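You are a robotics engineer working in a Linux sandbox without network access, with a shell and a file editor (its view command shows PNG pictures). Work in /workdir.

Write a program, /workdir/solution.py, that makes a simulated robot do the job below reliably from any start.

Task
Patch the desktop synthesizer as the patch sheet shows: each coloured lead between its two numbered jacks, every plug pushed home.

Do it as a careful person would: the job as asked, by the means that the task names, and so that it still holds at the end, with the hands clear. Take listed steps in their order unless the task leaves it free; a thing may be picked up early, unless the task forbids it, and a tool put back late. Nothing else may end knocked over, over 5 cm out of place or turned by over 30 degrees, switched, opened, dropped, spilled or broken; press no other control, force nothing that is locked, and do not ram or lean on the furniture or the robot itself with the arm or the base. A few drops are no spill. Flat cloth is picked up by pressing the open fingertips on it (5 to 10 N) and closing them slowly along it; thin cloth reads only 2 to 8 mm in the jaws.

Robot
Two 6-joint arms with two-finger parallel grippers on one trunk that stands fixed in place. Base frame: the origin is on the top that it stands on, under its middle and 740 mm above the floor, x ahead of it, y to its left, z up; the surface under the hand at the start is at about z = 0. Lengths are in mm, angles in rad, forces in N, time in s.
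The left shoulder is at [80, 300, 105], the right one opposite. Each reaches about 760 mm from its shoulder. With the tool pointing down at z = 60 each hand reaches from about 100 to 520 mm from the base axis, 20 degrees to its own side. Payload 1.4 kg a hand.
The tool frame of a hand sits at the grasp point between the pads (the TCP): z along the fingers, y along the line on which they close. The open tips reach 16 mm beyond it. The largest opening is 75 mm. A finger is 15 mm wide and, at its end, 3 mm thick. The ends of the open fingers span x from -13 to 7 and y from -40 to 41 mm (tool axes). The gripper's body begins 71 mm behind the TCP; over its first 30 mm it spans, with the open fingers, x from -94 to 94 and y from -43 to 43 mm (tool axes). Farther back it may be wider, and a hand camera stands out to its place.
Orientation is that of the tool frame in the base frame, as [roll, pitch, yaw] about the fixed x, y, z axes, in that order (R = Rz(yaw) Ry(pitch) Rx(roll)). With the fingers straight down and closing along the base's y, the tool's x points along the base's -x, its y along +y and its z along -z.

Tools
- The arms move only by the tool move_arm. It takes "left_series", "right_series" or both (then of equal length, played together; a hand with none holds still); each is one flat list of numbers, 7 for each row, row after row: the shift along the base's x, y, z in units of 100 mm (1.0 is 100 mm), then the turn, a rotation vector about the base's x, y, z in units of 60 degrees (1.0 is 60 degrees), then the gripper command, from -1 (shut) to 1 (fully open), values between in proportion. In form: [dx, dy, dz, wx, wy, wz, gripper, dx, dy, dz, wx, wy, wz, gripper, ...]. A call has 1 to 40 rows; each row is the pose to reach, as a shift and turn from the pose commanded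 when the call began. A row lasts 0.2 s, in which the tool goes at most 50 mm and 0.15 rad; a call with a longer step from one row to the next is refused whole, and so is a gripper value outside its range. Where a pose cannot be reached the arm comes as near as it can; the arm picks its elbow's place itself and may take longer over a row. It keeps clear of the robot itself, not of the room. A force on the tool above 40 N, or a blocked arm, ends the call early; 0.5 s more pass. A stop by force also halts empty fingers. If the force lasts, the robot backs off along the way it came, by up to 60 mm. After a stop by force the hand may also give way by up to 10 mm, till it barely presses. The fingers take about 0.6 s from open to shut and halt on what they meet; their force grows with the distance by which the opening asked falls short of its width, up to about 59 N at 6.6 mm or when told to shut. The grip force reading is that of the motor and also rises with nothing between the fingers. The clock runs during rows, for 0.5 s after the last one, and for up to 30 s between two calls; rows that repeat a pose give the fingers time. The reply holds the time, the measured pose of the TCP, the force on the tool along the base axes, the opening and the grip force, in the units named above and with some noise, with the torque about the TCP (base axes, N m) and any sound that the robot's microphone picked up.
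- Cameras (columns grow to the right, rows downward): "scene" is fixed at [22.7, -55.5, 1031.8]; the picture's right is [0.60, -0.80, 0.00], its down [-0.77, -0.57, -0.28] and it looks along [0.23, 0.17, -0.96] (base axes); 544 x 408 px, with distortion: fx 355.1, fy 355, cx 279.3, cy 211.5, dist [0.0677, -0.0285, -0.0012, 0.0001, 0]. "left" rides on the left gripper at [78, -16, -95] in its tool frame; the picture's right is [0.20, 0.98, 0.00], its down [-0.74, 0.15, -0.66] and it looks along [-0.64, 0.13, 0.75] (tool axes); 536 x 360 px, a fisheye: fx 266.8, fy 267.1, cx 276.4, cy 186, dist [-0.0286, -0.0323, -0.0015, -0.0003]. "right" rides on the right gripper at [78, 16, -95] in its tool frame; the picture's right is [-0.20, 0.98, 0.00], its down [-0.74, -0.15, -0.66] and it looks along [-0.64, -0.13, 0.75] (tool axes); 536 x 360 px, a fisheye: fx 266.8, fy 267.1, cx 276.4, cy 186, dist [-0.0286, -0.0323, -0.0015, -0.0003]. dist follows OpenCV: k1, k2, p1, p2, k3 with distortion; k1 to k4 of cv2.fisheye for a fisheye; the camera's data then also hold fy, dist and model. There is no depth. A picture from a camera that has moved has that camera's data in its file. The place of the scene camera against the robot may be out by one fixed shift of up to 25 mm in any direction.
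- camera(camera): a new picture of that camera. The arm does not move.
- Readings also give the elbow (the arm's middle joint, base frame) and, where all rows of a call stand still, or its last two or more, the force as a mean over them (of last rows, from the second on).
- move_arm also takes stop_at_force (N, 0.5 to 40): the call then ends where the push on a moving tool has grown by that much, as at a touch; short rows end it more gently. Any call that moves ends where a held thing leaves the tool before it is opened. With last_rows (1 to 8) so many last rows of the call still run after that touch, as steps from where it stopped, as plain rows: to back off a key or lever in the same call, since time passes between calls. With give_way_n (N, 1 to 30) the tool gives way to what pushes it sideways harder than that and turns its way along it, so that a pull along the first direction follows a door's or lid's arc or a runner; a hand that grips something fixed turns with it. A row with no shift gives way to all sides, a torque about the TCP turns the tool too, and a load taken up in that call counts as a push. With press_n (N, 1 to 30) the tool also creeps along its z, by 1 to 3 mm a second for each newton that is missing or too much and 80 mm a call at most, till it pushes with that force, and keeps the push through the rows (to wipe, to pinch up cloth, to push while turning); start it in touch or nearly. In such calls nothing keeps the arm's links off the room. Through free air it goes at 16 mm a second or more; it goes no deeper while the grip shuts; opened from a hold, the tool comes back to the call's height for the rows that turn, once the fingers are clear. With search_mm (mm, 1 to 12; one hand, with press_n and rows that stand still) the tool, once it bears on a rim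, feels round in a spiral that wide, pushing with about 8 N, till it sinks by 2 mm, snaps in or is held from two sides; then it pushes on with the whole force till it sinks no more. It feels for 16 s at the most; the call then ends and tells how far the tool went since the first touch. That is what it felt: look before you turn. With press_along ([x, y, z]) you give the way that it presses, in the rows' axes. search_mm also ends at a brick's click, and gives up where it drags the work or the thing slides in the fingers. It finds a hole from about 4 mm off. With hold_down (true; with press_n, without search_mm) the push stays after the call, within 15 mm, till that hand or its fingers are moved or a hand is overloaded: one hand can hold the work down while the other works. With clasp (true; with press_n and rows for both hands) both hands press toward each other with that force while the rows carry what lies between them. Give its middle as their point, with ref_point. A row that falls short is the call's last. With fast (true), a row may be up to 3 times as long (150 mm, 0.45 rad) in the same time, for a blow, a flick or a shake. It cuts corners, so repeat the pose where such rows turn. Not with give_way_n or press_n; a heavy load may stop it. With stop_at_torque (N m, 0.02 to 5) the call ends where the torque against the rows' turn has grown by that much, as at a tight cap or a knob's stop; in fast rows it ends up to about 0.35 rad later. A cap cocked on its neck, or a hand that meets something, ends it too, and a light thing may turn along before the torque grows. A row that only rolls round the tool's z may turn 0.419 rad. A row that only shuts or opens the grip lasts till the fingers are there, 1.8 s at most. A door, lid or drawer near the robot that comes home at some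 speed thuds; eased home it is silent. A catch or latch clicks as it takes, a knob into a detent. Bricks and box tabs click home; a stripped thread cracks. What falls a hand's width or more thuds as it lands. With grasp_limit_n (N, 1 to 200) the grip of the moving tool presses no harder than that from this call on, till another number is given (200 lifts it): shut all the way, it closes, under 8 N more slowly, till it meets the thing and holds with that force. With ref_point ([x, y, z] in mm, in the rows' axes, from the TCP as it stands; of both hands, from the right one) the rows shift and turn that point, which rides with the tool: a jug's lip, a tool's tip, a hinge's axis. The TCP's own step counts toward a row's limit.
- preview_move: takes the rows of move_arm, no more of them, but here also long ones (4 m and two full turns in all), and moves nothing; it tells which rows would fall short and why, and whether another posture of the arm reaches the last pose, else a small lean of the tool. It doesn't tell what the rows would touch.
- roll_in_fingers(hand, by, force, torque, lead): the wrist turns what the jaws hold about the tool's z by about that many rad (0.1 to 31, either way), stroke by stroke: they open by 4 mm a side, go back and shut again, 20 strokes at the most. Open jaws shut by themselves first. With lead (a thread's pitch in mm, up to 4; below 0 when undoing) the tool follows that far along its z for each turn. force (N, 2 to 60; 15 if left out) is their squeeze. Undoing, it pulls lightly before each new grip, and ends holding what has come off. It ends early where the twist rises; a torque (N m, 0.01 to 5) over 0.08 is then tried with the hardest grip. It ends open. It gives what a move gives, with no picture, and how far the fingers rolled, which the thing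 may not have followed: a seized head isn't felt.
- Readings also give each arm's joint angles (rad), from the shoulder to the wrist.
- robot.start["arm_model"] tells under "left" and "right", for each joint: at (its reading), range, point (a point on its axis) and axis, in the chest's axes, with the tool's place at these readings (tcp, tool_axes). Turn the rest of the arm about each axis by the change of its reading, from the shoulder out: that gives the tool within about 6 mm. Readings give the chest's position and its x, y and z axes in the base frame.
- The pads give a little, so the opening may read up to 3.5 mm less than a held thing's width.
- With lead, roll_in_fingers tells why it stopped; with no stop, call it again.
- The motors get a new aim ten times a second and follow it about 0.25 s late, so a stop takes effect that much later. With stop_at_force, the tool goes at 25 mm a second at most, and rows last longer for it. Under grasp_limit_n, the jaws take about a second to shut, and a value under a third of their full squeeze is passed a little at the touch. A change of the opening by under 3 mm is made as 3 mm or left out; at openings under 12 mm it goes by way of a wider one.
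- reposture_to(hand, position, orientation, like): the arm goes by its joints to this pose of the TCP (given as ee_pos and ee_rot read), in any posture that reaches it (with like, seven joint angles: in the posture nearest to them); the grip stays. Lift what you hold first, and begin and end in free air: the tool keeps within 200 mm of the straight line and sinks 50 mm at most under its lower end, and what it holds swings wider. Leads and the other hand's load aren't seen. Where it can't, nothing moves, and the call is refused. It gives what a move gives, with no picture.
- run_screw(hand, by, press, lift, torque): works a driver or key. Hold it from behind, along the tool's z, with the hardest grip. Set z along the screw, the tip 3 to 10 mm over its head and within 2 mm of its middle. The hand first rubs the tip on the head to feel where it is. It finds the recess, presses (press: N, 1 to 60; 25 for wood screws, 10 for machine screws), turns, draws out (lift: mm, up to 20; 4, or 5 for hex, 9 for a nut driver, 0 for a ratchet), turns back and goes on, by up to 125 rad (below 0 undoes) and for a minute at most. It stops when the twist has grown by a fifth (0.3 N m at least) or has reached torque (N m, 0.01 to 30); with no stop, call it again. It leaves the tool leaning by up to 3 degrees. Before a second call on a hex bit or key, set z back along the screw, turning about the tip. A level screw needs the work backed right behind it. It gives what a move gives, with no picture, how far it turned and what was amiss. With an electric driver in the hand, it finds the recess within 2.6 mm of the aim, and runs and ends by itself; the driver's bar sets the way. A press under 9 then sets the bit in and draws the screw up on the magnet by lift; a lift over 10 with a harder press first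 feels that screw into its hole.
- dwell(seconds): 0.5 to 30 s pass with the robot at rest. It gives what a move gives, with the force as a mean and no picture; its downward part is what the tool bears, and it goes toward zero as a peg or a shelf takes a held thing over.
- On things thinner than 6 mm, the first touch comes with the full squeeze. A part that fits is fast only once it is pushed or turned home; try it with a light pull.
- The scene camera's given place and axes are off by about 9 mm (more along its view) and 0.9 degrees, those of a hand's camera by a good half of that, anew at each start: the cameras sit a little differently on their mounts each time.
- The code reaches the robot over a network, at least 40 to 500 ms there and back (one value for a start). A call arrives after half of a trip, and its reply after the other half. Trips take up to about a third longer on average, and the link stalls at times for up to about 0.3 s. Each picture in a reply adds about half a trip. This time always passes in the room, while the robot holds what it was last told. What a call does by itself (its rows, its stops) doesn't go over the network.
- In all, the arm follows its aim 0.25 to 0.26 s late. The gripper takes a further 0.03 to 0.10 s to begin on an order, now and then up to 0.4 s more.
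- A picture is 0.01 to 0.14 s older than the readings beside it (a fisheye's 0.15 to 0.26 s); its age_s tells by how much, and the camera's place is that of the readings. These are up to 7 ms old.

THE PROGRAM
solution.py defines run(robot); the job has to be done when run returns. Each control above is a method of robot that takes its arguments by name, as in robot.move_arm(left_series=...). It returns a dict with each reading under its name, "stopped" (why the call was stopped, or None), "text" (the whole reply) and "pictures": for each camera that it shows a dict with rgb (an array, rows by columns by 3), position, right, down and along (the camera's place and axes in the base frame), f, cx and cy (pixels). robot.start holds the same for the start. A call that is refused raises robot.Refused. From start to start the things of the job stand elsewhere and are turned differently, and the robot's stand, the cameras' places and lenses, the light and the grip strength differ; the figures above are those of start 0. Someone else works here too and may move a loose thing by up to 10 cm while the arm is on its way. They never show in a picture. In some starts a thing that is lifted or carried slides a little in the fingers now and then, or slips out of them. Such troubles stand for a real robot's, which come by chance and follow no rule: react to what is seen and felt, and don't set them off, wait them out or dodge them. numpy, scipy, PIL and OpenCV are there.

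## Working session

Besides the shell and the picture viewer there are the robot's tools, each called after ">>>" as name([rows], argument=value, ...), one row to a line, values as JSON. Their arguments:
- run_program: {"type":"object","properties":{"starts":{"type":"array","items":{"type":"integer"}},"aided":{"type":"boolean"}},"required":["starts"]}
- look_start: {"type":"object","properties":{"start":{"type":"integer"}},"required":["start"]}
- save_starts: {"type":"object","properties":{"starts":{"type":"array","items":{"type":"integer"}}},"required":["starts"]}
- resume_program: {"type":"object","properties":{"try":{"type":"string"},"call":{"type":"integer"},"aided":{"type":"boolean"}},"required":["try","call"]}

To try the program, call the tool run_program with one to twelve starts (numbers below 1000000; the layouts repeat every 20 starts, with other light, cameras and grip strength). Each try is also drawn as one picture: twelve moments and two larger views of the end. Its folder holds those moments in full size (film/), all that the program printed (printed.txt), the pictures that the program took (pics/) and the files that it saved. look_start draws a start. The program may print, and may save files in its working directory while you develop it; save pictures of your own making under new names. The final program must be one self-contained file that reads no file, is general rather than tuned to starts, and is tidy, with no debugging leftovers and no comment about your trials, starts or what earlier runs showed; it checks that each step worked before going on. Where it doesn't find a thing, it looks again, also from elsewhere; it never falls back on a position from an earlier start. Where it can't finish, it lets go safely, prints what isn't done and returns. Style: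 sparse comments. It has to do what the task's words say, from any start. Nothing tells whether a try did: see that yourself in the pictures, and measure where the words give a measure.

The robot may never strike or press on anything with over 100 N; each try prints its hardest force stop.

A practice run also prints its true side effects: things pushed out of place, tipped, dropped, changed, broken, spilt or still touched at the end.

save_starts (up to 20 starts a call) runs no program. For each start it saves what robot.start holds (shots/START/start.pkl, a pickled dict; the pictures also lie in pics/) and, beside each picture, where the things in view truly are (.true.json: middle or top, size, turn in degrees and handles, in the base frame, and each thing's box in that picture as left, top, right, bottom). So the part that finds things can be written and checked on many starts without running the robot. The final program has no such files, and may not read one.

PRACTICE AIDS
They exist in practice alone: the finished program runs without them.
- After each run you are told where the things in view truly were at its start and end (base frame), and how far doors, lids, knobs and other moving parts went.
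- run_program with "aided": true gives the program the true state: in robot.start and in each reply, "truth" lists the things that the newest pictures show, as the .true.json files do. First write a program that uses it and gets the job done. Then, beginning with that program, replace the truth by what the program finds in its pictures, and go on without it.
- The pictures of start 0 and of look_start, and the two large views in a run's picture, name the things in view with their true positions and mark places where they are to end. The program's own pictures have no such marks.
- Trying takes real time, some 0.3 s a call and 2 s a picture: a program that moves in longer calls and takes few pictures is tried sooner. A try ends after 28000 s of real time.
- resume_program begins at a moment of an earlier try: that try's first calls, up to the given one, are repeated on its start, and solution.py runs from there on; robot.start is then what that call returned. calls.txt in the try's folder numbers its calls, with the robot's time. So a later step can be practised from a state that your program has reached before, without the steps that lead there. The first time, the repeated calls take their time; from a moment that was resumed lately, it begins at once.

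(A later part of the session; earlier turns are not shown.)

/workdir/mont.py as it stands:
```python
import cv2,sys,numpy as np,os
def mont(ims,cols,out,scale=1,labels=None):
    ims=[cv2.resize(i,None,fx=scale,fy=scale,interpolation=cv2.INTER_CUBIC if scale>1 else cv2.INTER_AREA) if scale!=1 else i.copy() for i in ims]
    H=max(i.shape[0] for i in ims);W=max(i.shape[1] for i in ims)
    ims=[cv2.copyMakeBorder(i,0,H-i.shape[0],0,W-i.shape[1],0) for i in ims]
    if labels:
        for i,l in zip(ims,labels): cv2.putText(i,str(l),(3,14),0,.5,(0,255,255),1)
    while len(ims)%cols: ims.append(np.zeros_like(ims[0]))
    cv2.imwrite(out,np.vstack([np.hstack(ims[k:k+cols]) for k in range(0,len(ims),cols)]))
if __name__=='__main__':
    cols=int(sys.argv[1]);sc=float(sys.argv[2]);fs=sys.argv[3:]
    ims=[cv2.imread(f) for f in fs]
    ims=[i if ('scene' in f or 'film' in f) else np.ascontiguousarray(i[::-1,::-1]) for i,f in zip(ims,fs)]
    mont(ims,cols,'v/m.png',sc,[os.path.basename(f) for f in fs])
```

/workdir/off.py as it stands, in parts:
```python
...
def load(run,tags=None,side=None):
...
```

```bash
cd /workdir; cat s3.py hk.py zz.py pk.py tr.py; python s3.py '022*' bad | cut -c1-220 | head -80
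```

```text
# one line per attempt
import re,glob,sys
nums=lambda s:[float(x) for x in s.split()]
sel=sys.argv[2:]
for rd in sorted(glob.glob(f'/workdir/runs/{sys.argv[1]}'),key=lambda r:int(r.split('start')[1])):
    cur='';pic=0;g='';t0=0
    for l in open(rd+'/log.txt'):
        if m:=re.search(r'pic (\d+)',l): pic=int(m[1])
        if 'TRACE' in l: print(rd,'TRACE')
        if m:=re.search(r'PICK \S+ \d+ \[(.*?)\] (\S+) (\S+)',l): cur='#%d P(%.0f,%.0f,%.0f|%s,%s)'%(pic,*nums(m[1]),m[2],m[3])
        if m:=re.search(r'grasp \[(.*)\]',l): g=' g%.0f/%.0f/%.0f'%tuple(nums(m[1]))
        if m:=re.search(r'shut \[(.*?)\] (\S+)',l): cur+=g+' d%.0f w%.1f'%(nums(m[1])[2],float(m[2]))
        if m:=re.search(r'stance \[(.*)\]',l): cur=re.sub(r' y-?\d+/\d+/\d+','',cur)+' y%.0f/%.0f/%.0f'%tuple(nums(m[1]))
        if m:=re.search(r'moved\? (\S+)',l): cur+=' M'
        if m:=re.search(r'held slant (\S+).*trust (\S+)',l):
            if float(m[2])<0.8: cur+=f' s{float(m[1]):.0f}@{m[2][1:]}'
        if m:=re.search(r'touched slant (\S+) reach (\S+)',l): cur+=f' T{float(m[1]):.0f},{float(m[2]):.0f}'
        if m:=re.search(r'landed \S+ \d+ \[(.*?)\].*\] (\S+)',l): cur+=' L(%.0f,%.0f,%.0f)%.1f'%(*nums(m[1]),float(m[2]))
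        if m:=re.search(r'arc \[(.*?)\] proud (\S+) lead (\S+)',l): cur+=' a(%.0f,%.0f,%.0f|%s)'%(*nums(m[1]),m[2][:4])
        if m:=re.search(r'push (\d+) \[(.*?)\]',l): p=f' F{m[1]}z{nums(m[2])[2]:.0f}'; cur=re.sub(r' F\d+z-?\d+$','',cur)+p
        if m:=re.search(r'carry (\d+) (\d+)',l): cur+=f' c{m[1]}/{m[2]}'
        if m:=re.search(r'(seated|again) (\S+)',l): cur+=f' {m[1][:2]}{m[2]}'
        if m:=re.search(r'SNAG (.*)',l): cur+=' SNAG'+m[1]
        if 'INSPECT' in l and not sel: print(l)
        if 'stopped' in l and ' mv ' in l: cur+=' STOP('+('left' if 'left the' in l else 'force' if 'force on' in l else 'block')+')'
        if ' IN ' in l or 'SETBACK' in l:
            w=l.split(); ok=' IN ' in l and w[-1]=='True'; clean=ok and cur.count('L(')==1 and cur.count('a(')<=3 and 'STOP' not in cur and 'SNAG' not in cur
            if not sel or w[3] in sel or ('bad' in sel and not clean) or ('fail' in sel and not ok): print(rd.split('start')[1],w[2][:3],w[3],cur,'' if ok else '!! '+' '.join(w[4:])[4:26])
            cur=''
# hk.py RUN [thr]: free moves that ended with a pull
import sys,glob,re,numpy as np
thr=float(sys.argv[2]) if len(sys.argv)>2 else 6
for rd in sorted(glob.glob(f'runs/{sys.argv[1]}_start*'),key=lambda r:int(r.split('start')[1])):
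    L=open(rd+'/log.txt').read().split('\n'); out=[]; pic=0
    for i,l in enumerate(L):
        if m:=re.search(r'pic (\d+)',l): pic=m[1]
        if ' mv ' in l:
            F=np.array(re.search(r'F \[(.*?)\]',l)[1].split(),float)
            nxt=L[i+1].split('] ',1)[-1].strip()
            if F[2]<-thr or (np.hypot(*F[:2])>thr+4 and F[2]<5): out.append(f"#{pic} {F.round().astype(int)} {nxt[:18] if not nxt.startswith('mv') else 'mv'}")
    print(rd[-2:],'; '.join(out))
# zz.py RUN : when standing plugs were not at z=56
import sys,glob,pickle,numpy as np
for rd in sorted(glob.glob(f'runs/{sys.argv[1]}_start*'),key=lambda r:int(r.split('start')[1])):
    last={};out=[]
    for f in sorted(glob.glob(rd+'/d/*.pkl')):
        d=pickle.load(open(f,'rb'))
        for n,c,t,y in d.get('truth',[]):
            if t is not None and t<8 and 50<c[2]<80:
                k=(n,round(c[0]/20),round(c[1]/20)); k=next((j for j in last if j[0]==n and abs(j[1]-k[1])<=1 and abs(j[2]-k[2])<=1),k)
                if (k in last and abs(last[k]-c[2])>0.5 and (last[k]<57.5 or d['tag']=='let')) or (k not in last and d['tag']!='arc' and c[2]>56.5): out.append(f"{f[-7:-4]}{d['tag']} {n[:3]}({c[0]:.0f},{c[1]:.0f}) {last.get(k)}>{c[2]}" ) if c[2]>56.5 else 0
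                last[k]=c[2]
    print(rd[-2:],out)
# pk.py RUN cols scale [crop=..] [nomark] start:idx,idx,a-b ...
import sys,subprocess,pickle,glob,numpy as np,cv2
from mont import mont
run=sys.argv[1]; cols=int(sys.argv[2]); sc=float(sys.argv[3]); sel=sys.argv[4:]
crop=[list(map(int,a[5:].split(','))) for a in sel if a.startswith('crop=')]; nomark='nomark' in sel
ims=[];lab=[]
for a in [a for a in sel if ':' in a]:
    st,idx=a.split(':'); rd=f'runs/{run}_start{st}'; M={}
    try:
        f=open(rd+'/marks.pkl','rb')
        while True:
            n,p,c=pickle.load(f); M.setdefault(n,[]).append((p,c))
    except Exception: pass
    for i in [j for t in idx.split(',') for j in (range(int(t.split('-')[0]),int(t.split('-')[1])+1) if '-' in t else [int(t)])]:
        d=pickle.load(open(f'{rd}/d/{i:03d}.pkl','rb')); im=np.ascontiguousarray(d['pic']['rgb'][:,:,::-1]); H,W=im.shape[:2]; hand=d['side']!='scene'
        if hand: im=np.ascontiguousarray(im[::-1,::-1])
        x0,y0,x1,y1=crop[0] if crop and hand else (0,0,W,H) if hand else (120,60,460,330)
        k=sc if hand or not crop else sc*(crop[0][3]-crop[0][1])/270
        im=cv2.resize(im[y0:y1,x0:x1],None,fx=k,fy=k,interpolation=cv2.INTER_CUBIC if k>1 else cv2.INTER_AREA)
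        for p,c in ([] if nomark else M.get(i,[])):
            if len(p)>30 and 'all' not in sel: continue
            for u,v in p:
                if np.isfinite(u+v) and abs(u)+abs(v)<5000: cv2.circle(im,(int(((W-1-u-x0+.5)*sc-.5)*16),int(((H-1-v-y0+.5)*sc-.5)*16)),24,c[::-1],-1,cv2.LINE_AA,4)
        ims.append(im);lab.append(f"{st}:{i} {d['tag']}")
mont(ims,cols,'v/m.png',1,lab)
# tr.py RUN start:a-b : truth of the nearest plug per picture
import sys,pickle,re,numpy as np
np.set_printoptions(precision=0,suppress=True,linewidth=200)
for a in sys.argv[2:]:
    st,idx=a.split(':'); rd=f'runs/{sys.argv[1]}_start{st}'; L=open(rd+'/log.txt').read().split('\n')
    for i in [j for t in idx.split(',') for j in (range(int(t.split('-')[0]),int(t.split('-')[1])+1) if '-' in t else [int(t)])]:
        d=pickle.load(open(f'{rd}/d/{i:03d}.pkl','rb'))
        if 'truth' not in d: continue
        k=[n for n,l in enumerate(L) if re.search(rf'pic {i} ',l)][0]
        F=[re.search(r'F (\[.*?\])',l)[1] for l in L[:k] if ' mv ' in l][-1]
        nxt=' '.join(l.split('] ',1)[1].strip()[:70] for l in L[k+1:k+2] if ' mv ' not in l)
        T=d['truth']; x=min(T,key=lambda x:np.linalg.norm(np.array(x[1])-d['tool'][:3,3])) if T else None
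        print(st,i,d['tag'],x,'tool',d['tool'][:3,3],'F',F,nxt)
61 red 1 #18 P(25,400,-36|-1,0) g65/0/0 d1 w12.8 c1/0 T65,19 y16/37/29 L(2,3,-1)2.3 L(-1,-2,2)2.6 L(2,2,-2)1.4 a(-5,0,39|21.5) F18z14 se1.00 
61 pur 3 #97 P(8,-325,-34|64,2) g65/0/0 d0 w12.7 c3/55 T62,22 y-16/34/29 L(-1,-4,3)5.7 L(-2,-3,3)4.3 L(1,0,-1)0.7 a(6,0,44|27.5) a(-3,1,40|20.0) F18z17 se0.50 
61 yel 11 #164 P(-71,347,-32|-45,7) g59/0/0 d-6 w12.5 c3/55 T62,16 y16/34/29 L(0,1,-1)1.3 a(10,-1,44|32.5) a(-4,-1,45|27.0) a(-3,-1,44|27.0) a(-3,-1,44|27.0) a(-3,-1,44|27.0) a(-3,-1,44|27.0) a(-3,-1,44|27.0) F17z39 a(2,
61 whi 8  y-8/23/23 ag2.00 
62 ora 7 #46 P(14,-261,-30|37,-4) g77/-8/0 d-5 w12.7 c2/15 M T78,17 y-16/44/29 L(1,-2,2)3.6 L(-1,2,1)2.1 T81,19 L(2,-2,-1)1.1 a(-2,-1,34|20.0) F23z8 se0.50 
62 whi 8 #104 P(-52,-379,-32|0,0) g65/0/0 d-4 w12.7 c1/55 s65@.76 T67,19 y-8/39/29 M s67@.65 L(2,-2,-1)1.9 L(1,-1,-1)0.8 a(-3,-1,36|19.5) F13z15 se-0.50 
63 red 1 #17 P(23,399,-34|0,-2) g65/0/0 d0 w12.5 c1/0 T66,19 y16/38/29 L(-0,2,2)3.3 L(-0,1,2)2.6 L(3,2,-2)1.3 a(-4,1,39|21.5) F18z15 se1.00 
63 ora 14 #51 P(-50,-220,-35|12,8) STOP(force) g77/-32/2 d6 w12.9 s76@.79 c3/55 T73,27 y-16/44/29 L(1,-0,-1)0.8 a(-4,-1,46|21.5) F18z20 se0.00 
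63 pur 3 #94 P(11,-325,-34|62,2) g65/0/0 d2 w12.9 c3/55 T61,24 y-16/34/29 L(-1,-7,3)7.7 T60,24 L(-2,-3,3)4.6 L(1,0,-1)0.8 a(8,0,46|29.5) a(-6,0,42|19.5) F18z20 se0.50 
63 yel 9 #151 P(25,341,-36|0,0) g65/0/0 d1 w12.9 c1/55 T66,21 y16/38/29 L(1,2,-1)2.1 L(1,2,-2)1.2 a(-3,1,40|21.5) F18z16 se0.00 
64 ora 7 #45 P(17,-261,-34|37,-3) g81/-4/0 d-3 w12.4 c2/0 M s81@.64 T82,20 y-16/44/29 L(4,-3,-1)2.5 L(0,-0,2)3.2 L(-2,0,1)1.8 a(-14,-6,32|None) !! plug was drawn out
64 ora 7  c1/15 T31,17 y-8/23/23 L(-20,-10,-22)30.0 T79,10 L(2,0,-9)4.6 T97,22 !! plug sits badly in the
64 gre 5 #86 P(-63,289,-33|-50,2) g69/8/0 d7 w12.8 c3/55 T65,21 y16/37/29 L(1,-0,-1)0.8 a(-1,-0,42|24.5) a(-2,0,41|23.0) a(-1,0,41|23.0) a(-1,0,40|23.0) F17z37 a(-2,0,40|22.0) F28z28 a(-1,0,38|21.5) F28z27 !! e
64 gre 5  y8/23/23 ag22.00 a(0,0,42|24.5) a(0,0,42|24.5) a(-1,-0,41|23.5) a(-1,-0,40|23.0) F17z37 a(-1,0,40|22.5) F28z28 a(-2,0,38|20.5) F28z4 se0.50 
64 whi 8 #130 P(-50,-380,-35|1,3) g65/0/0 d0 w12.8 c1/55 T65,20 y-16/37/29 L(1,-2,2)3.8 L(-0,-2,1)2.9 L(2,-3,-3)1.8 a(-3,-0,38|20.0) F18z16 se-0.50 
65 red 1 #17 P(21,397,-33|0,-3) g65/0/0 d-1 w12.7 c1/0 T65,19 y16/37/29 L(2,2,-1)1.8 L(2,2,-2)1.2 a(-7,1,41|21.5) F23z14 se0.50 
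65 red 2 #29 P(-28,382,-34|-43,1) g60/0/0 d-3 w12.2 c3/55 T68,16 y16/40/29 L(3,-1,-3)1.8 L(-1,-1,-2)1.4 a(-13,5,31|42.0) a(-4,1,21|9.50) !! plug was drawn out
65 red 2  y16/29/29 c1/55 T88,13 !! plug sits badly in the
65 red 2 #43 P(-50,342,-33|-47,-1) g65/0/0 d3 w12.7 M s62@.36 !! fingers hold something
65 pur 3 #111 P(11,-326,-36|61,0) g65/0/0 d1 w12.7 c3/55 T61,22 y-16/33/29 L(-0,-3,3)4.8 L(1,0,-1)0.7 a(7,0,44|28.0) a(-4,1,40|20.0) F18z17 se0.00 
65 whi 8 #124 P(26,-406,-35|-1,0) g73/0/0 d1 w12.7 c1/55 M s73@.70 T74,19 y-16/44/29 M L(0,-1,0)1.8 L(1,0,-0)1.3 a(-14,-6,34|None) !! plug was drawn out
65 whi 8  c1/55 M T71,15 y-16/44/29 M s71@.56 L(-5,-0,-12)11.8 T107,24 !! plug sits badly in the
65 whi 16 #151 P(-42,-317,-34|53,7) g65/0/0 d1 w12.9 c2/55 c1/55 y-16/37/29 c1/55 !! plug could not be brou
66 gre 5 #71 P(20,242,-35|157,-2) !! plug lies out of reach
66 blu 13 #139 P(35,254,-29|-63,12) g62/0/0 d12 w0.0 !! grasp missed
66 yel 11  !! of reach
66 yel 11  !! of reach
66 yel 11  !! of reach
66 yel 11  !! of reach
66 yel 11  !! of reach
67 red 2 #27 P(-24,383,-32|-45,5) g59/0/0 d-1 w12.6 c3/55 M s58@.73 T60,17 y16/32/29 M L(1,1,0)2.0 s59@.76 L(-1,-2,1)1.5 a(-7,3,36|17.0) F28z2 a(-6,7,6|None) !! plug was drawn out
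67 red 2  c1/55 T79,6 y16/44/29 L(-2,1,-8)6.4 T110,19 !! plug sits badly in the
67 red 2 #43 P(-54,338,-33|-48,0) g65/0/0 d6 w12.6 y16/32/29 c3/55 M !! plug could not be brou
67 red 2 #49 P(-51,332,-32|-69,6) g65/0/0 d6 w12.6 !! plug could not be brou
67 red 2 #54 P(-57,336,-32|-50,3) g60/0/0 d0 w12.6 c3/55 M s59@.71 T59,12 y16/31/29 M s61@.71 L(2,-2,-1)2.4 M s61@.71 L(-1,2,2)3.8 M s61@.63 L(-0,-1,2)2.8 M s61@.59 L(2,-0,-1)1.9 a(3,-0,34|25.5) a(-3,-0,31|19.5) F23z3 se
67 ora 7 #82 P(18,-260,-36|38,0) g77/-8/0 d0 w12.6 c2/15 T74,21 y-16/44/29 L(4,-3,-1)2.2 L(-2,2,2)1.3 L(2,2,2)3.9 L(0,-2,1)3.1 L(-0,-1,1)2.5 !! pin did not find the j
68 ora 14 #47 P(-54,-224,-25|11,24) STOP(force) g77/-28/2 d7 w15.6 !! grasp missed
68 ora 14 #51 P(-52,-224,-36|16,2) STOP(force) g81/-28/2 d6 w15.9 !! grasp missed
69 red 1 #17 P(23,399,-32|0,-3) g65/0/0 d3 w12.8 c1/0 T65,19 y16/36/29 L(2,2,-2)1.8 L(-1,-2,2)2.1 L(2,2,-2)1.2 a(-4,0,38|21.0) F18z14 se0.50 
69 yel 11 #159 P(-64,347,-33|-63,5) g65/0/0 d1 w12.8 c3/55 T63,19 y16/35/29 L(1,2,-1)1.9 L(1,2,-1)1.7 a(2,0,41|25.0) a(-2,0,37|19.5) F13z17 se0.00 
70 red 2 #26 P(-31,379,-25|-59,15) g60/0/0 d-1 w12.6 c3/55 M T65,19 y16/38/29 L(1,2,-1)1.9 L(-0,-2,3)3.5 L(0,3,-2)2.7 L(-1,0,2)2.5 L(0,-3,2)3.2 !! pin did not find the j
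70 ora 14 #63 P(-50,-220,-35|14,13) g80/-24/2 d4 w12.6 y-16/44/29 c3/55 T89,25 !! plug sits badly in the
70 ora 14 #70 P(-19,-274,-38|49,5) g77/-8/0 d5 w12.6 M s76@.61 c3/55 T84,20 y-16/44/29 L(-0,-1,0)1.5 a(-11,-6,40|None) !! plug was drawn out
70 ora 14  c1/55 M y-16/40/29 c1/55 T100,27 !! plug sits badly in the
70 pur 3 #126 P(10,-324,-34|68,13) g65/0/0 d5 w12.6 c3/55 T60,24 y-16/32/29 L(-0,-4,3)5.7 L(-0,0,-1)0.2 a(9,1,46|29.5) a(-5,0,42|19.5) F13z21 se0.50 
70 whi 16 #148 P(-45,-342,-40|55,5) g65/0/0 d6 w12.6 s64@.77 c2/55 c1/55 y-16/36/29 c1/55 !! plug could not be brou
71 gre 5 #67 P(-63,295,-30|-49,8) g69/4/1 d6 w12.6 c3/55 T64,22 y16/36/29 L(0,0,-1)0.9 a(1,-0,41|25.5) a(-1,0,37|25.0) STOP(left) a(-12,1,22|None) !! e
71 gre 5  y-8/23/23 ag22.50 a(0,-0,43|24.0) a(1,-1,42|24.0) a(0,-0,40|24.0) a(0,-1,39|23.5) F17z33 a(-0,-0,38|22.5) F28z7 se0.50 
72 pur 3 #90 P(12,-325,-34|62,3) g65/0/0 d1 w12.8 c3/55 T62,21 y-8/34/29 L(-2,-8,3)9.4 T62,21 L(1,-0,-1)0.8 a(9,1,44|28.5) a(-5,1,39|20.0) F18z15 se0.50 
```

```bash
cd /workdir; grep -v ' mv ' runs/022_start66/log.txt | grep -E 'PICK|SETBACK|IN |track|truth' | cut -c1-200 | awk 'NR>30' | grep -vE 'track [0-9]+ [0-9]+ \[ ?-?[0-2]\.[0-9]? +-?[0-2]\.' | cut -c1-170 | head -90
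```

```text
[72.9]    track 21 21 [3.3 1.7 0.6] [0.1 1.4 0.2] 0.08 agree 9
[83.8]    track 13 13 [-0.2 -3.3 -1.5] [-0.   0.6 -0.1] 0.02 agree 6
[83.8] PICK red 1 [ 23.9 399.4 -34.3] 0 -2
[100.9]    track 9 9 [0.5 3.5 0.4] [0.1 0.4 0.3] 0.06 agree 4
[137.0] IN red 1 True
[139.7] PICK red 2 [-25.8 384.6 -33.4] -47 6
[158.1]    track 12 12 [-0.6  3.8  1.1] [0.1 0.6 0.1] 0.05 agree 6
[193.7] IN red 2 True
[196.5]    truth [('red', [297.0, 57.0, 56.0], 0), ('red', [297.0, 99.0, 56.0], 0), ('yel', [213.0, 320.0, 15.0], 90), ('yel', [285.0, 291.0, 15.0], 90), ('gre', [210.0, 
[199.4]    track 13 13 [-0.3  3.1 -2. ] [0.4 1.1 0.4] 0.04 agree 4
[199.4] PICK orange 14 [ -50.1 -237.9  -35.6] 0 1
[219.1]    track 22 22 [ 2.9 -3.2 -0.6] [ 0.1  1.1 -0.6] 0.06 agree 11
[252.1] IN orange 14 True
[255.3] PICK orange 7 [   5.3 -253.4  -26.6] 63 14
[317.6] IN orange 7 True
[320.6]    truth [('red', [297.0, 57.0, 56.0], 0), ('red', [297.0, 99.0, 56.0], 0), ('yel', [213.0, 320.0, 15.0], 90), ('yel', [285.0, 291.0, 15.0], 90), ('gre', [210.0, 
[323.5]    track 11 11 [ 0.  -3.5 -1.9] [-0.   0.7 -0.1] 0.02 agree 6
[323.5] PICK green 10 [-51.  308.8 -35.4] -2 1
[342.4]    track 18 18 [0.8 3.6 2. ] [0.1 0.6 0.1] 0.06 agree 9
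[380.4] IN green 10 True
[383.2]    track 8 8 [-0.1 -3.4 -1.3] [ 0.1  0.6 -0.1] 0.05 agree 5
[383.2] PICK green 5 [ 20.5 241.9 -35.1] 157 -2
[383.2] SETBACK green 5 its plug lies out of reach
[383.2]    truth [('red', [297.0, 57.0, 56.0], 0), ('red', [297.0, 99.0, 56.0], 1), ('yel', [213.0, 320.0, 15.0], 90), ('yel', [285.0, 291.0, 15.0], 90), ('gre', [243.0, 
[390.3] PICK green 5 [ 18.6 244.9 -32.8] -31 4
[412.3]    track 14 14 [4.4 2.8 0.1] [-0.1  0.4  0.4] 0.03 agree 9
[428.1]    track 10 10 [-3.9 -1.2 -0.1] [ 0.   0.2 -0.3] 0.05 agree 5
[444.4]    track 17 17 [3.  0.9 0.6] [-0.  -0.2  0.4] 0.08 agree 11
[453.2] IN green 5 True
[456.9]    truth [('red', [297.0, 57.0, 56.0], 0), ('red', [297.0, 99.0, 56.0], 0), ('yel', [213.0, 320.0, 15.0], 90), ('yel', [285.0, 291.0, 15.0], 90), ('gre', [243.0, 
[459.6] PICK purple 15 [ -51.5 -309.1  -36.2] 0 0
[514.0] IN purple 15 True
[517.0] PICK purple 3 [   5.3 -323.4  -29.6] 71 11
[583.0] IN purple 3 True
[587.0]    truth [('red', [297.0, 57.0, 56.0], 0), ('red', [297.0, 99.0, 56.0], 0), ('yel', [213.0, 320.0, 15.0], 90), ('yel', [285.0, 291.0, 15.0], 90), ('gre', [243.0, 
[588.4] PICK white 8 [ -50.8 -379.2  -35. ] 0 0
[640.9] IN white 8 True
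[643.5] PICK white 16 [  20.1 -397.2  -34.2] 70 2
[698.8] IN white 16 True
[701.4]    truth [('red', [297.0, 57.0, 56.0], 0), ('red', [297.0, 99.0, 56.0], 0), ('yel', [213.0, 320.0, 15.0], 90), ('yel', [285.0, 291.0, 15.0], 90), ('gre', [243.0, 
[704.4]    track 8 8 [-0.3 -3.1 -2.9] [ 0.   0.6 -0.3] 0.03 agree 6
[704.4] PICK blue 12 [ 23.8 224.2 -34.3] 1 -1
[729.7]    track 18 18 [ 3.4  0.2 -0.6] [ 0.1  0.7 -0.8] 0.04 agree 13
[752.9]    track 14 14 [-3.7  1.  -1.6] [ 0.4  0.2 -0.1] 0.08 agree 9
[773.6] IN blue 12 True
[778.1] PICK blue 13 [ 34.7 254.  -29.1] -63 12
[790.4] SETBACK blue 13 the grasp missed
[790.4]    truth [('red', [224.0, 34.0, 57.0], 0), ('yel', [213.0, 319.0, 15.0], 90), ('yel', [285.0, 291.0, 15.0], 90), ('gre', [172.0, 20.0, 56.0], 0), ('gre', [256.0, 
[796.5] PICK blue 13 [ 42.8 256.4 -32.9] -50 3
[803.0]    track 7 7 [-3.5 -0.7  3.4] [0.3 0.8 0.1] 0.02 agree 5
[818.6]    track 16 16 [5.3 1.9 1.4] [0.1 0.6 0.5] 0.06 agree 11
[833.2]    track 11 11 [-4.   0.6 -0.9] [ 0.2  0.3 -0.4] 0.09 agree 8
[847.6]    track 9 9 [ 3.   0.3 -0. ] [ 0.1 -0.2  0.3] 0.05 agree 7
[856.4] IN blue 13 True
[856.4]    truth [('red', [224.0, 34.0, 57.0], 0), ('red', [213.0, 74.0, 56.0], 0), ('yel', [213.0, 319.0, 15.0], 90), ('yel', [285.0, 291.0, 15.0], 90), ('gre', [172.0, 
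[865.6] PICK yellow 9 [164.  338.9 -36.9] -1 0
[917.9] IN yellow 9 True
[919.3] SETBACK yellow 11 out of reach
[919.3]    truth [('red', [224.0, 34.0, 57.0], 0), ('red', [213.0, 74.0, 56.0], 0), ('yel', [203.0, 314.0, 16.0], 82), ('yel', [161.0, 60.0, 56.0], 0), ('gre', [172.0, 20
[920.7] SETBACK yellow 11 out of reach
[920.7]    truth [('red', [224.0, 34.0, 57.0], 0), ('red', [213.0, 74.0, 56.0], 0), ('yel', [203.0, 314.0, 16.0], 82), ('yel', [161.0, 60.0, 56.0], 0), ('gre', [172.0, 20
[922.6] SETBACK yellow 11 out of reach
[922.6]    truth [('red', [224.0, 34.0, 57.0], 0), ('red', [213.0, 74.0, 56.0], 0), ('yel', [203.0, 314.0, 16.0], 82), ('yel', [161.0, 60.0, 56.0], 0), ('gre', [172.0, 20
[924.5] SETBACK yellow 11 out of reach
[924.5]    truth [('red', [224.0, 34.0, 57.0], 0), ('red', [213.0, 74.0, 56.0], 0), ('yel', [203.0, 314.0, 16.0], 82), ('yel', [161.0, 60.0, 56.0], 0), ('gre', [172.0, 20
[926.4] SETBACK yellow 11 out of reach
[926.4]    truth [('red', [224.0, 34.0, 57.0], 0), ('red', [213.0, 74.0, 56.0], 0), ('yel', [203.0, 314.0, 16.0], 82), ('yel', [161.0, 60.0, 56.0], 0), ('gre', [172.0, 20
```

View /workdir/runs/022_start66/film.png

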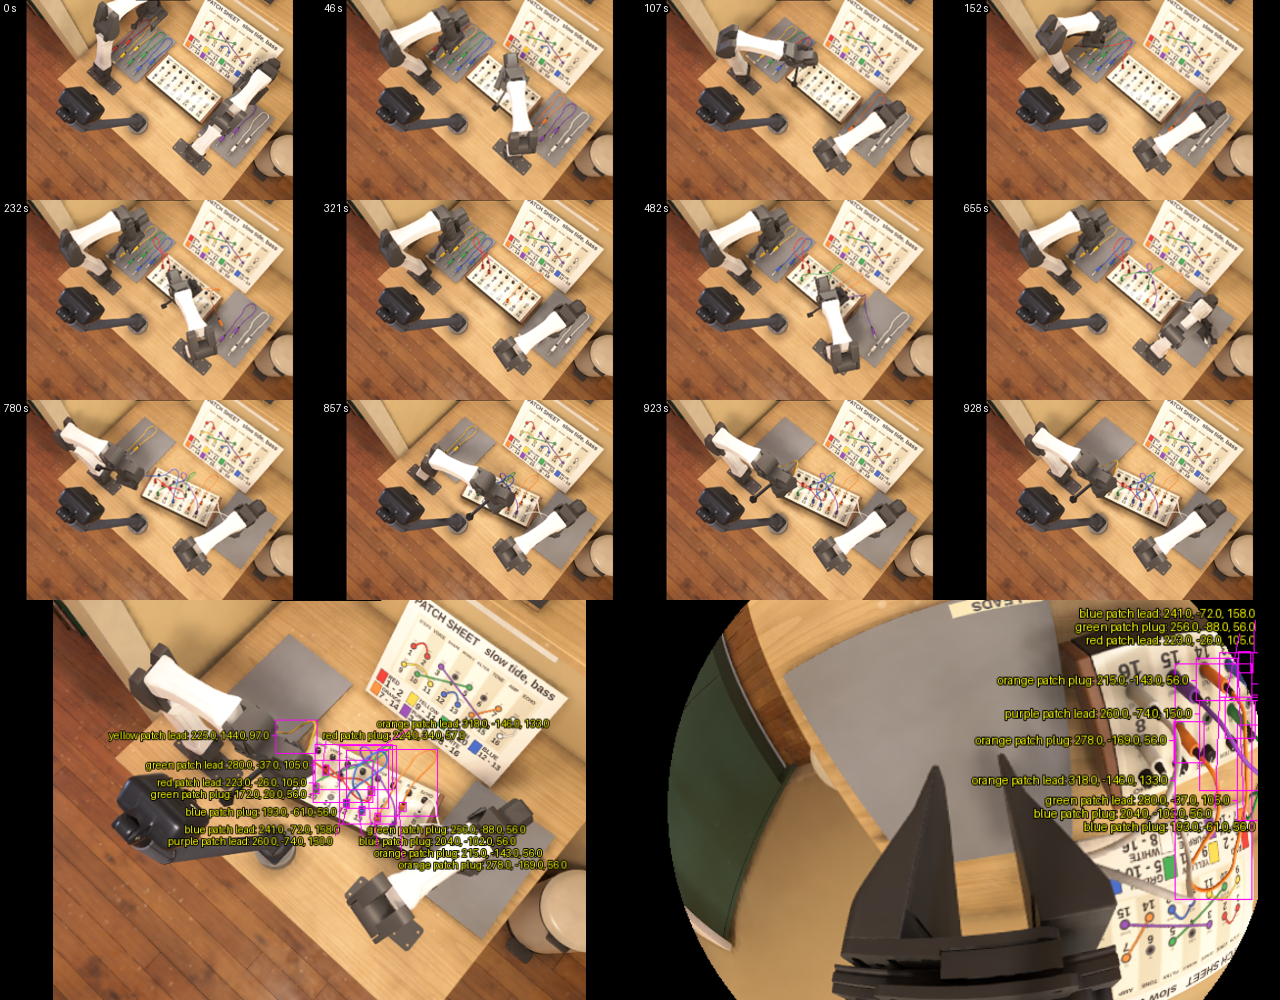

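```bash
cd /workdir; awk '/PICK blue 12/{f=1} f{print; n++} n>48{exit}' runs/022_start66/log.txt | cut -c1-200; python pk.py 022 3 0.9 nomark 66:127-135
```

```text
[704.4] PICK blue 12 [ 23.8 224.2 -34.3] 1 -1
[704.4]    grasp [66.4 12.   0. ]
[707.8]    mv l [309.3 264.9  84.7] lag [-0.3  1.  -0.9 -0.3 -0.6 -0.3] F [-3.5 -0.8 -0.9] w 26.00
[707.8]    pic 128 l near
[709.9]    mv l [313.9 189.4  61.5] lag [ 0.4  0.4 -0.3  0.2 -0.3  0.4] F [-5.2  2.2 -0.7] w 26.00
[709.9]    pic 129 l near
[709.9]    near [302.9 179.2  15.7] 0 1 1.00 4
[709.9]    track 4 4 [-1.8  0.2  3.8] [-0.   0.4  0.1] 0.03 agree 3
[709.9]    grasp [65.  16.   0.2]
[712.5]    mv l [311.2 187.4  40.1] lag [-0.2  0.4  0.5 -0.3 -0.6 -0.1] F [-3.1  0.7 -0.1] w 26.00
[714.6]    mv l [310.7 184.   29.5] lag [ 1.1  2.1  1.5 -3.1 -0.8  0.5] F [ 5.4  4.5 10.3] w 26.00
[716.3]    mv l [309.7 182.3  28.6] lag [ 0.9  1.8  1.4 -3.1 -0.3  0.6] F [2.7 1.5 8.4] w 12.70
[716.3]    shut [-1.1  0.5  4.9] 12.70
[717.9]    mv l [309.3 185.1  65.6] lag [-0.4 -0.6 -1.2  1.1  0.5 -0.4] F [-1.2 -0.7 -1.6] w 12.70
[717.9]    pic 130 l held
[717.9]    held slant 64.13 side -0.34 reach 20.29 grip [-1.1 -0.  11.2] clear 1.00 trust 1.00
[717.9] stance [16.  36.1 29. ] 0.00
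[717.9]    carry 1 55.00
[724.5]    mv l [239.3 -25.9 115.6] lag [-0.4 -0.5 -0.3 -5.2  0.1  0.5] F [-1.7 -2.3  2.1] w 12.70
[724.5]    pic 131 l show
[724.5]    held slant 64.01 side -0.38 reach 20.26 grip [-1.1 -0.  11.3] clear 0.75 trust 1.00
[727.0]    mv l [232.6 -12.2 159.7] lag [ 0.5 -1.7 -1.1 -4.2  1.6  0.8] F [ 0.5  4.2 -5.6] w 12.70
[729.7]    mv l [219.5 108.8 182.1] lag [-0.4 -1.3 -0.3  0.7 -1.1 -0.7] F [ 2.7 -3.9  0.2] w 12.70
[729.7]    pic 132 l find
[729.7]    track 18 18 [ 3.4  0.2 -0.6] [ 0.1  0.7 -0.8] 0.04 agree 13
[729.7]    track 18 18 [ 0. -0. -0.] [-0. -0. -0.] 0.04 agree 13
[729.7] stance [16. 36. 29.] 0.00
[729.7]    carry 1 0.00
[736.7]    mv l [206.4 -80.5 117.2] lag [-0.4  0.7  0.3 -0.1 -0.5 -0.3] F [-0.8 -0.7  1.5] w 12.70
[736.7]    pic 133 l show
[736.7]    held slant 63.94 side -0.40 reach 20.30 grip [-1.1  0.  11.3] clear 0.70 trust 0.99
[736.7]    track 17 17 [1.2 1.1 2.5] [0.3 0.6 0.3] 0.06 agree 12
[739.6]    mv l [206.  -81.2 104.5] lag [-0.2  2.1  0.  -0.2 -0.2 -0. ] F [0.1 2.8 5.2] w 12.70
[739.6]    pic 134 l gauge
[739.6]    track 14 14 [-0.5 -0.   0.1] [ 0. -0. -0.] 0.07 agree 10
[739.6]    gauge [-47.7  -3.4   2.5] 13
[739.6]    touched slant 64.19 reach 20.25
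[739.6] stance [16.  36.2 29. ] 0.00
[742.8]    mv l [218.  -52.4 111.9] lag [-0.6 -0.7  0.3 -0.2  0.4 -0.6] F [ 0.7 -5.1  1. ] w 12.70
[742.8]    pic 135 l hover
[742.8]    track 15 15 [ 0.5 -0.5  0.7] [-0.2  0.  -0. ] 0.05 agree 10
[742.8]    held slant 64.20 side -0.38 reach 20.03 grip [-1.5  0.1 12. ] clear 0.66 trust 0.98
[745.1]    mv l [217.6 -52.3 111.7] lag [-0.2 -0.1 -0.5  0.1  0.7 -0. ] F [ 0.   2.  -1.4] w 12.70
[746.0]    mv l [218.  -52.4 112.1] lag [-0.2 -0.1 -0.4 -0.3  0.9  0. ] F [ 0.   6.1 -2.3] w 12.70
[746.8]    mv l [220.  -51.9 113. ] lag [-0.  -0.1 -0.4  0.   0.6  0.1] F [ 1.1  2.3 -0.7] w 12.70
[747.6]    mv l [219.5 -52.6 112.7] lag [-0.  -0.1 -0.4  0.1 -0.1 -0. ] F [ 1.  -1.   0.1] w 12.70
[747.6]    miss [0.2 0.6] 4 [-0.   0.4]
[749.3]    mv l [220.2 -52.6 103.9] lag [-0.   1.3 -0.1 -0.2  0.1 -0. ] F [-0.5  4.9  0.1] w 12.70
[749.3]    touch [ 1.2 -0.4  1.4] [-0.5  4.9  0.1]
```

View /workdir/v/m.png

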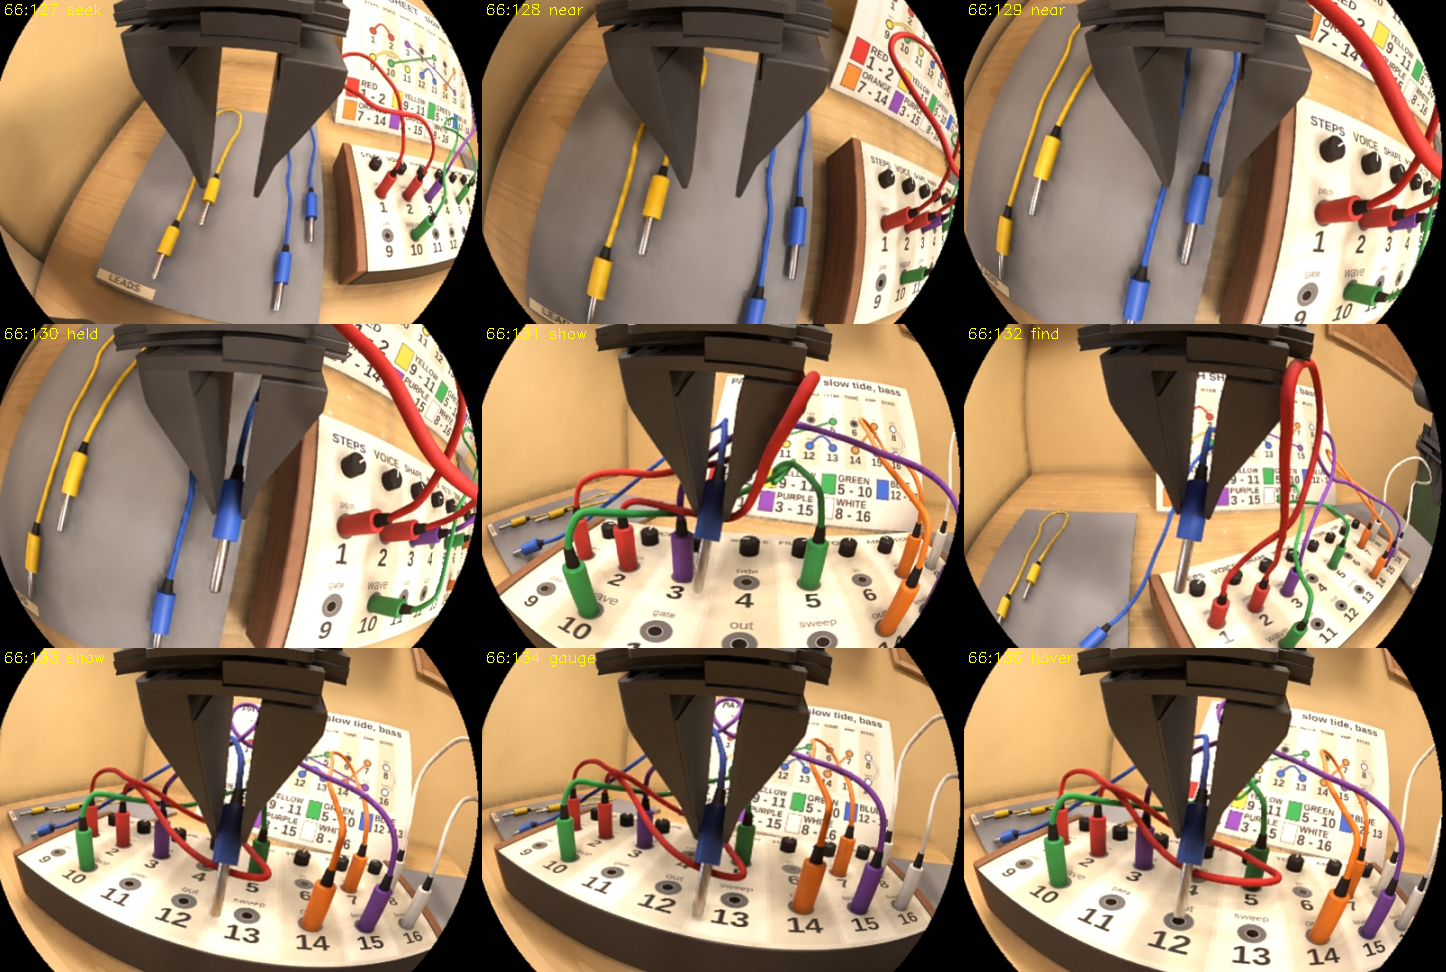

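```bash
cd /workdir; python pk.py 022 4 0.7 nomark 62:138-143 62:178-183 ; grep -n 'pic 14[01] ' -A3 runs/022_start62/log.txt | cut -c1-160; grep -E 'inspect' runs/022_start62/log.txt
```

```text
1008:[840.6]    pic 140 l held
1009-[840.6]    held slant 72.78 side -0.31 reach 20.81 grip [-0.  -0.1  8.4] clear 0.98 trust 0.98
1010-[840.6] stance [16. 44. 29.] 0.06
1011-[840.6]    carry 3 55.00
--
1013:[849.5]    pic 141 l show
1014-[849.5]    held slant 73.19 side -0.36 reach 20.63 grip [-0.2 -0.   8.9] clear 0.90 trust 1.00
1015-[849.5]    track 11 11 [ 2.4  5.5 -2.1] [-0.3  1.   0.7] 0.06 agree 6
1016-[852.5]    mv l [247.4  86.8  98.3] lag [-0.4  1.8  0.4 -0.3 -1.7 -0.2] F [-0.8  2.1  5.5] w 12.70
[1034.0]    pic 171 l inspect
[1038.5]    pic 172 l inspect
[1047.2]    pic 173 r inspect
[1050.9]    pic 174 r inspectTraceback (most recent call last):
  File "/workdir/pk.py", line 15, in <module>
    d=pickle.load(open(f'{rd}/d/{i:03d}.pkl','rb')); im=np.ascontiguousarray(d['pic']['rgb'][:,:,::-1]); H,W=im.shape[:2]; hand=d['side']!='scene'
                  ~~~~^^^^^^^^^^^^^^^^^^^^^^^^^^^^
FileNotFoundError: [Errno 2] No such file or directory: 'runs/022_start62/d/178.pkl'
```

View /workdir/v/m.png

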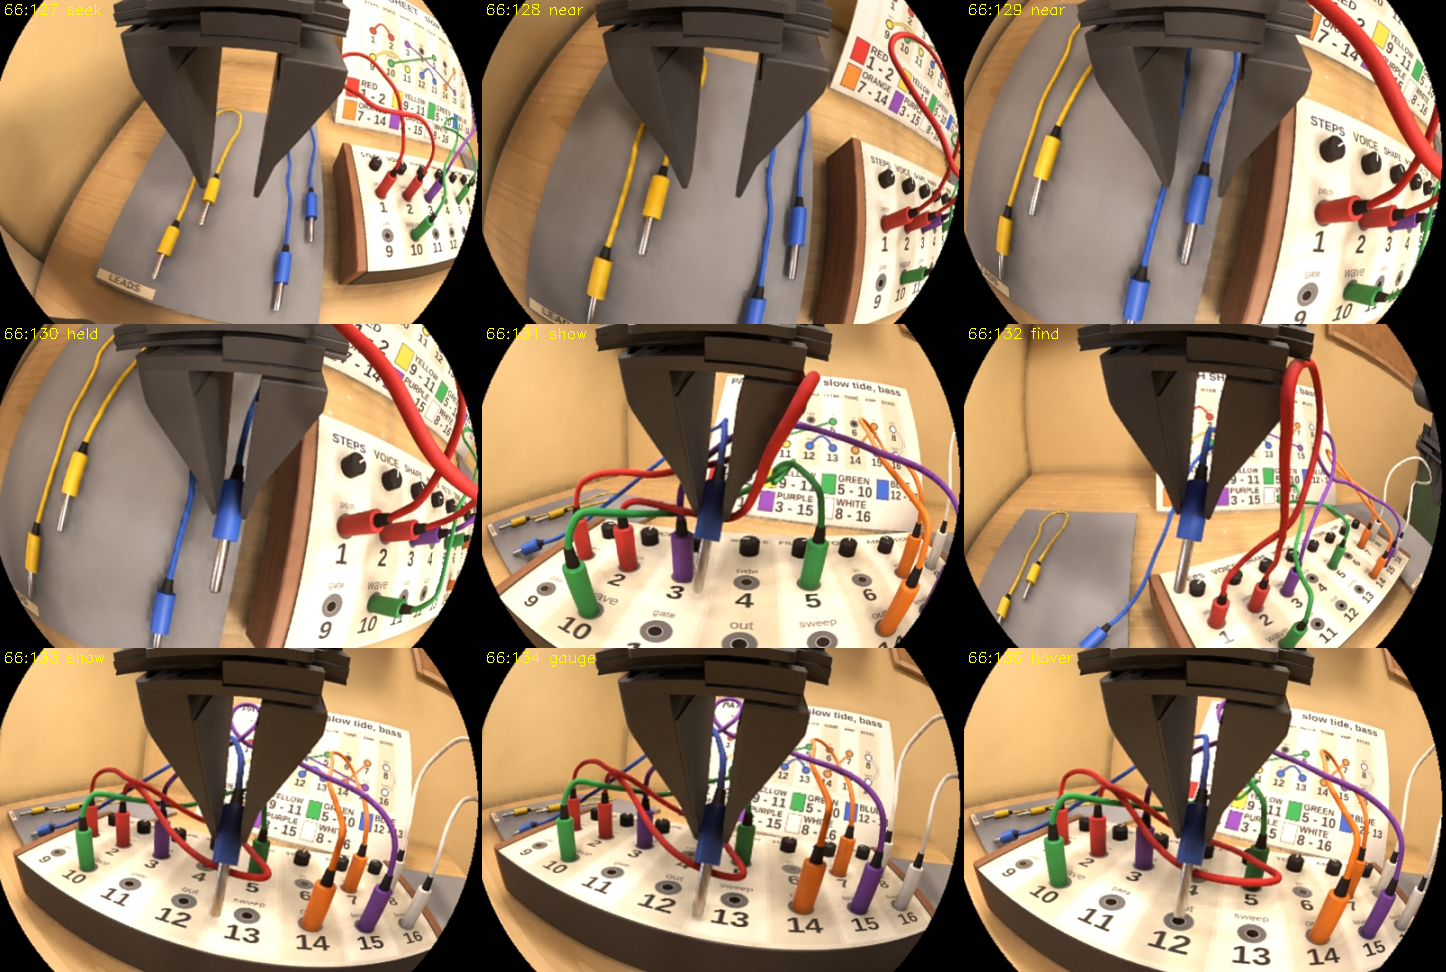

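```bash
cd /workdir; python pk.py 022 3 0.9 nomark 62:136-141,171-173 ; awk '/pic 135 /{f=1} /pic 141 /{exit} f' runs/022_start62/log.txt | cut -c1-150; python - <<'E'
import pickle
for i in range(125,143):
    d=pickle.load(open(f'runs/022_start62/d/{i:03d}.pkl','rb'))
    print(i,d['tag'],[x[1] for x in d.get('truth',[]) if x[0]=='red'])
E
```

```text
[806.0]    pic 135 l arc
[806.0]    track 14 14 [2.3 0.6 0.9] [-0.1 -0.3  0.1] 0.08 agree 8
[806.0]    standing 21.50 0.93
[806.0]    arc [-6.7  0.1 39.3] proud 21.50 lead -1.00
[808.6]    mv l [244.2 118.4 100.7] lag [-0.  -0.5 -0.5  1.7 -0.6 -0.5] F [ 0.8 -1.3 -1.6] w 13.00
[809.9]    mv l [246.2 118.4  95.7] lag [-0.4  1.7  2.4 -0.1 -1.2 -0.4] F [-1.  -0.5 10.8] w 13.00
[809.9]    push 7 [-4.1 -1.7 34.6] [-1.  -0.5 10.8]
[811.2]    mv l [248.2 119.6  86.4] lag [-0.2  2.4  3.   1.6 -1.8 -0.4] F [-0.9 -1.4 13.7] w 13.00
[811.2]    push 13 [-2.2 -0.4 25.3] [-0.9 -1.4 13.7]
[812.5]    mv l [247.4 120.4  75.8] lag [-0.2  2.3  3.6  2.6 -2.9 -0.6] F [-1.4 -0.9 15.5] w 13.00 heard: snap
[812.5]    push 18 [-3.   0.4 14.7] [-1.4 -0.9 15.5]
[813.8]    mv l [248.8 118.8  76. ] lag [ 0.1  0.2 -0.2  0.7  0.  -0.1] F [-1.3  0.9 -0.3] w 13.00
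[813.8]    pic 136 l let
[813.8]    track 11 11 [ 0.5 -0.7 -0.1] [ 0.  -0.2 -0. ] 0.06 agree 8
[813.8]    standing -0.50 0.95
[813.8]    seated -0.50
[816.3]    mv l [248.8 118.7  76.3] lag [ 0.1  0.3 -0.2  0.7  0.  -0.1] F [-0.5  0.9 -0.5] w 25.90
[818.2]    mv l [237.2 115.7 104.1] lag [ 0.3 -0.6 -0.8  0.7  0.4  0.5] F [ 0.3  0.9 -1.6] w 25.90
[820.1]    mv l [205.3 106.6 169.1] lag [ 0.2  0.4 -0.8  0.5  0.4  0.3] F [ 0.1  2.7 -2.8] w 25.90
[822.4]    mv l [185.3 119.3 209.3] lag [-0.6 -0.6 -0.5 -0.5 -0.7 -0.8] F [-0.9 -0.1 -2.5] w 25.90
[822.4] IN blue 12 True
[825.9]    mv l [232.8 399.9 151.4] lag [-0.3  0.7 -0.2 -0.4 -0.3 -0.4] F [ 0.1 -0.3  1.2] w 25.90
[825.9]    pic 137 l seek
[825.9]    track 8 8 [ 0.5 -3.1 -0.7] [-0.1  0.5 -0.2] 0.03 agree 4
[825.9]    plug blue [-53.2 240.  -35.8] -31 0 0.91 
[825.9]    plug blue [ 63.  141.1   8.7] 99 6 0.47 
[825.9] PICK blue 13 [-53.2 240.  -35.8] -31 0
[825.9]    grasp [80.4 16.   0.7]
[830.2]    mv l [280.1 409.   80.6] lag [ 0.1  0.4 -0.7  0.3 -0.3 -0.6] F [-3.3 -0.8 -1.2] w 25.90
[830.2]    pic 138 l near
[832.4]    mv l [242.5 347.   60.9] lag [ 0.2 -0.5  0.5 -0.5 -0.6  0.4] F [2.6 2.4 1.1] w 25.90
[832.4]    pic 139 l near
[832.4]    near [227.8 338.5  19.6] -29 7 0.93 10
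[832.4]    track 9 9 [-1.2 -2.1  0.4] [-0.6  0.8 -0.3] 0.07 agree 5
[832.4]    grasp [73.5 12.   1.3]
[835.3]    mv l [235.9 340.5  44.1] lag [ 0.2 -0.9  0.6 -0.4  0.3  0.4] F [2.2 2.  0.9] w 25.90
[837.2]    mv l [233.9 337.   27.4] lag [ 0.4  0.6  1.5 -1.8 -0.5  0.2] F [3.6 1.2 8.4] w 25.80
[838.9]    mv l [235.3 337.6  26.7] lag [ 0.3  0.7  1.4 -1.3 -0.8  0.1] F [3.5 1.8 5.5] w 12.70
[838.9]    shut [ 1.6  0.7 -0.5] 12.70
[840.6]    mv l [236.9 340.5  65.4] lag [-0.3 -0.7 -0.6  0.5  0.2 -0.4] F [-1.2  0.  -1.7] w 12.70
[840.6]    pic 140 l held
[840.6]    held slant 72.78 side -0.31 reach 20.81 grip [-0.  -0.1  8.4] clear 0.98 trust 0.98
[840.6] stance [16. 44. 29.] 0.06
[840.6]    carry 3 55.00
[849.5]    mv l [244.1  87.  115.6] lag [-0.4 -0.6  0.5 -0.4 -0.2 -0.7] F [-1.3 -3.1  0.6] w 12.70 heard: pop
125 let [[297.0, 207.0, 56.0], [297.0, 249.0, 56.0]]
126 white []
127 seek [[297.0, 207.0, 56.0], [297.0, 249.0, 56.0]]
128 near [[297.0, 207.0, 56.0], [297.0, 249.0, 56.0]]
129 near [[297.0, 207.0, 56.0], [297.0, 249.0, 56.0]]
130 held [[297.0, 207.0, 56.0], [297.0, 249.0, 56.0]]
131 show [[297.0, 207.0, 56.0], [297.0, 249.0, 56.0]]
132 gauge [[297.0, 207.0, 56.0], [297.0, 249.0, 56.0]]
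133 hover [[297.0, 207.0, 56.0], [297.0, 249.0, 56.0]]
134 land [[297.0, 207.0, 56.0], [297.0, 249.0, 56.0]]
135 arc [[297.0, 207.0, 56.0], [297.0, 249.0, 56.0]]
136 let [[297.0, 207.0, 56.0], [297.0, 249.0, 56.0]]
137 seek [[297.0, 207.0, 56.0], [297.0, 249.0, 56.0]]
138 near [[297.0, 207.0, 56.0], [297.0, 249.0, 56.0]]
139 near [[297.0, 207.0, 56.0], [297.0, 249.0, 56.0]]
140 held [[297.0, 207.0, 56.0], [297.0, 249.0, 56.0]]
141 show [[296.0, 207.0, 56.0], [297.0, 246.0, 78.0]]
142 gauge [[296.0, 207.0, 56.0], [297.0, 247.0, 77.0]]
```

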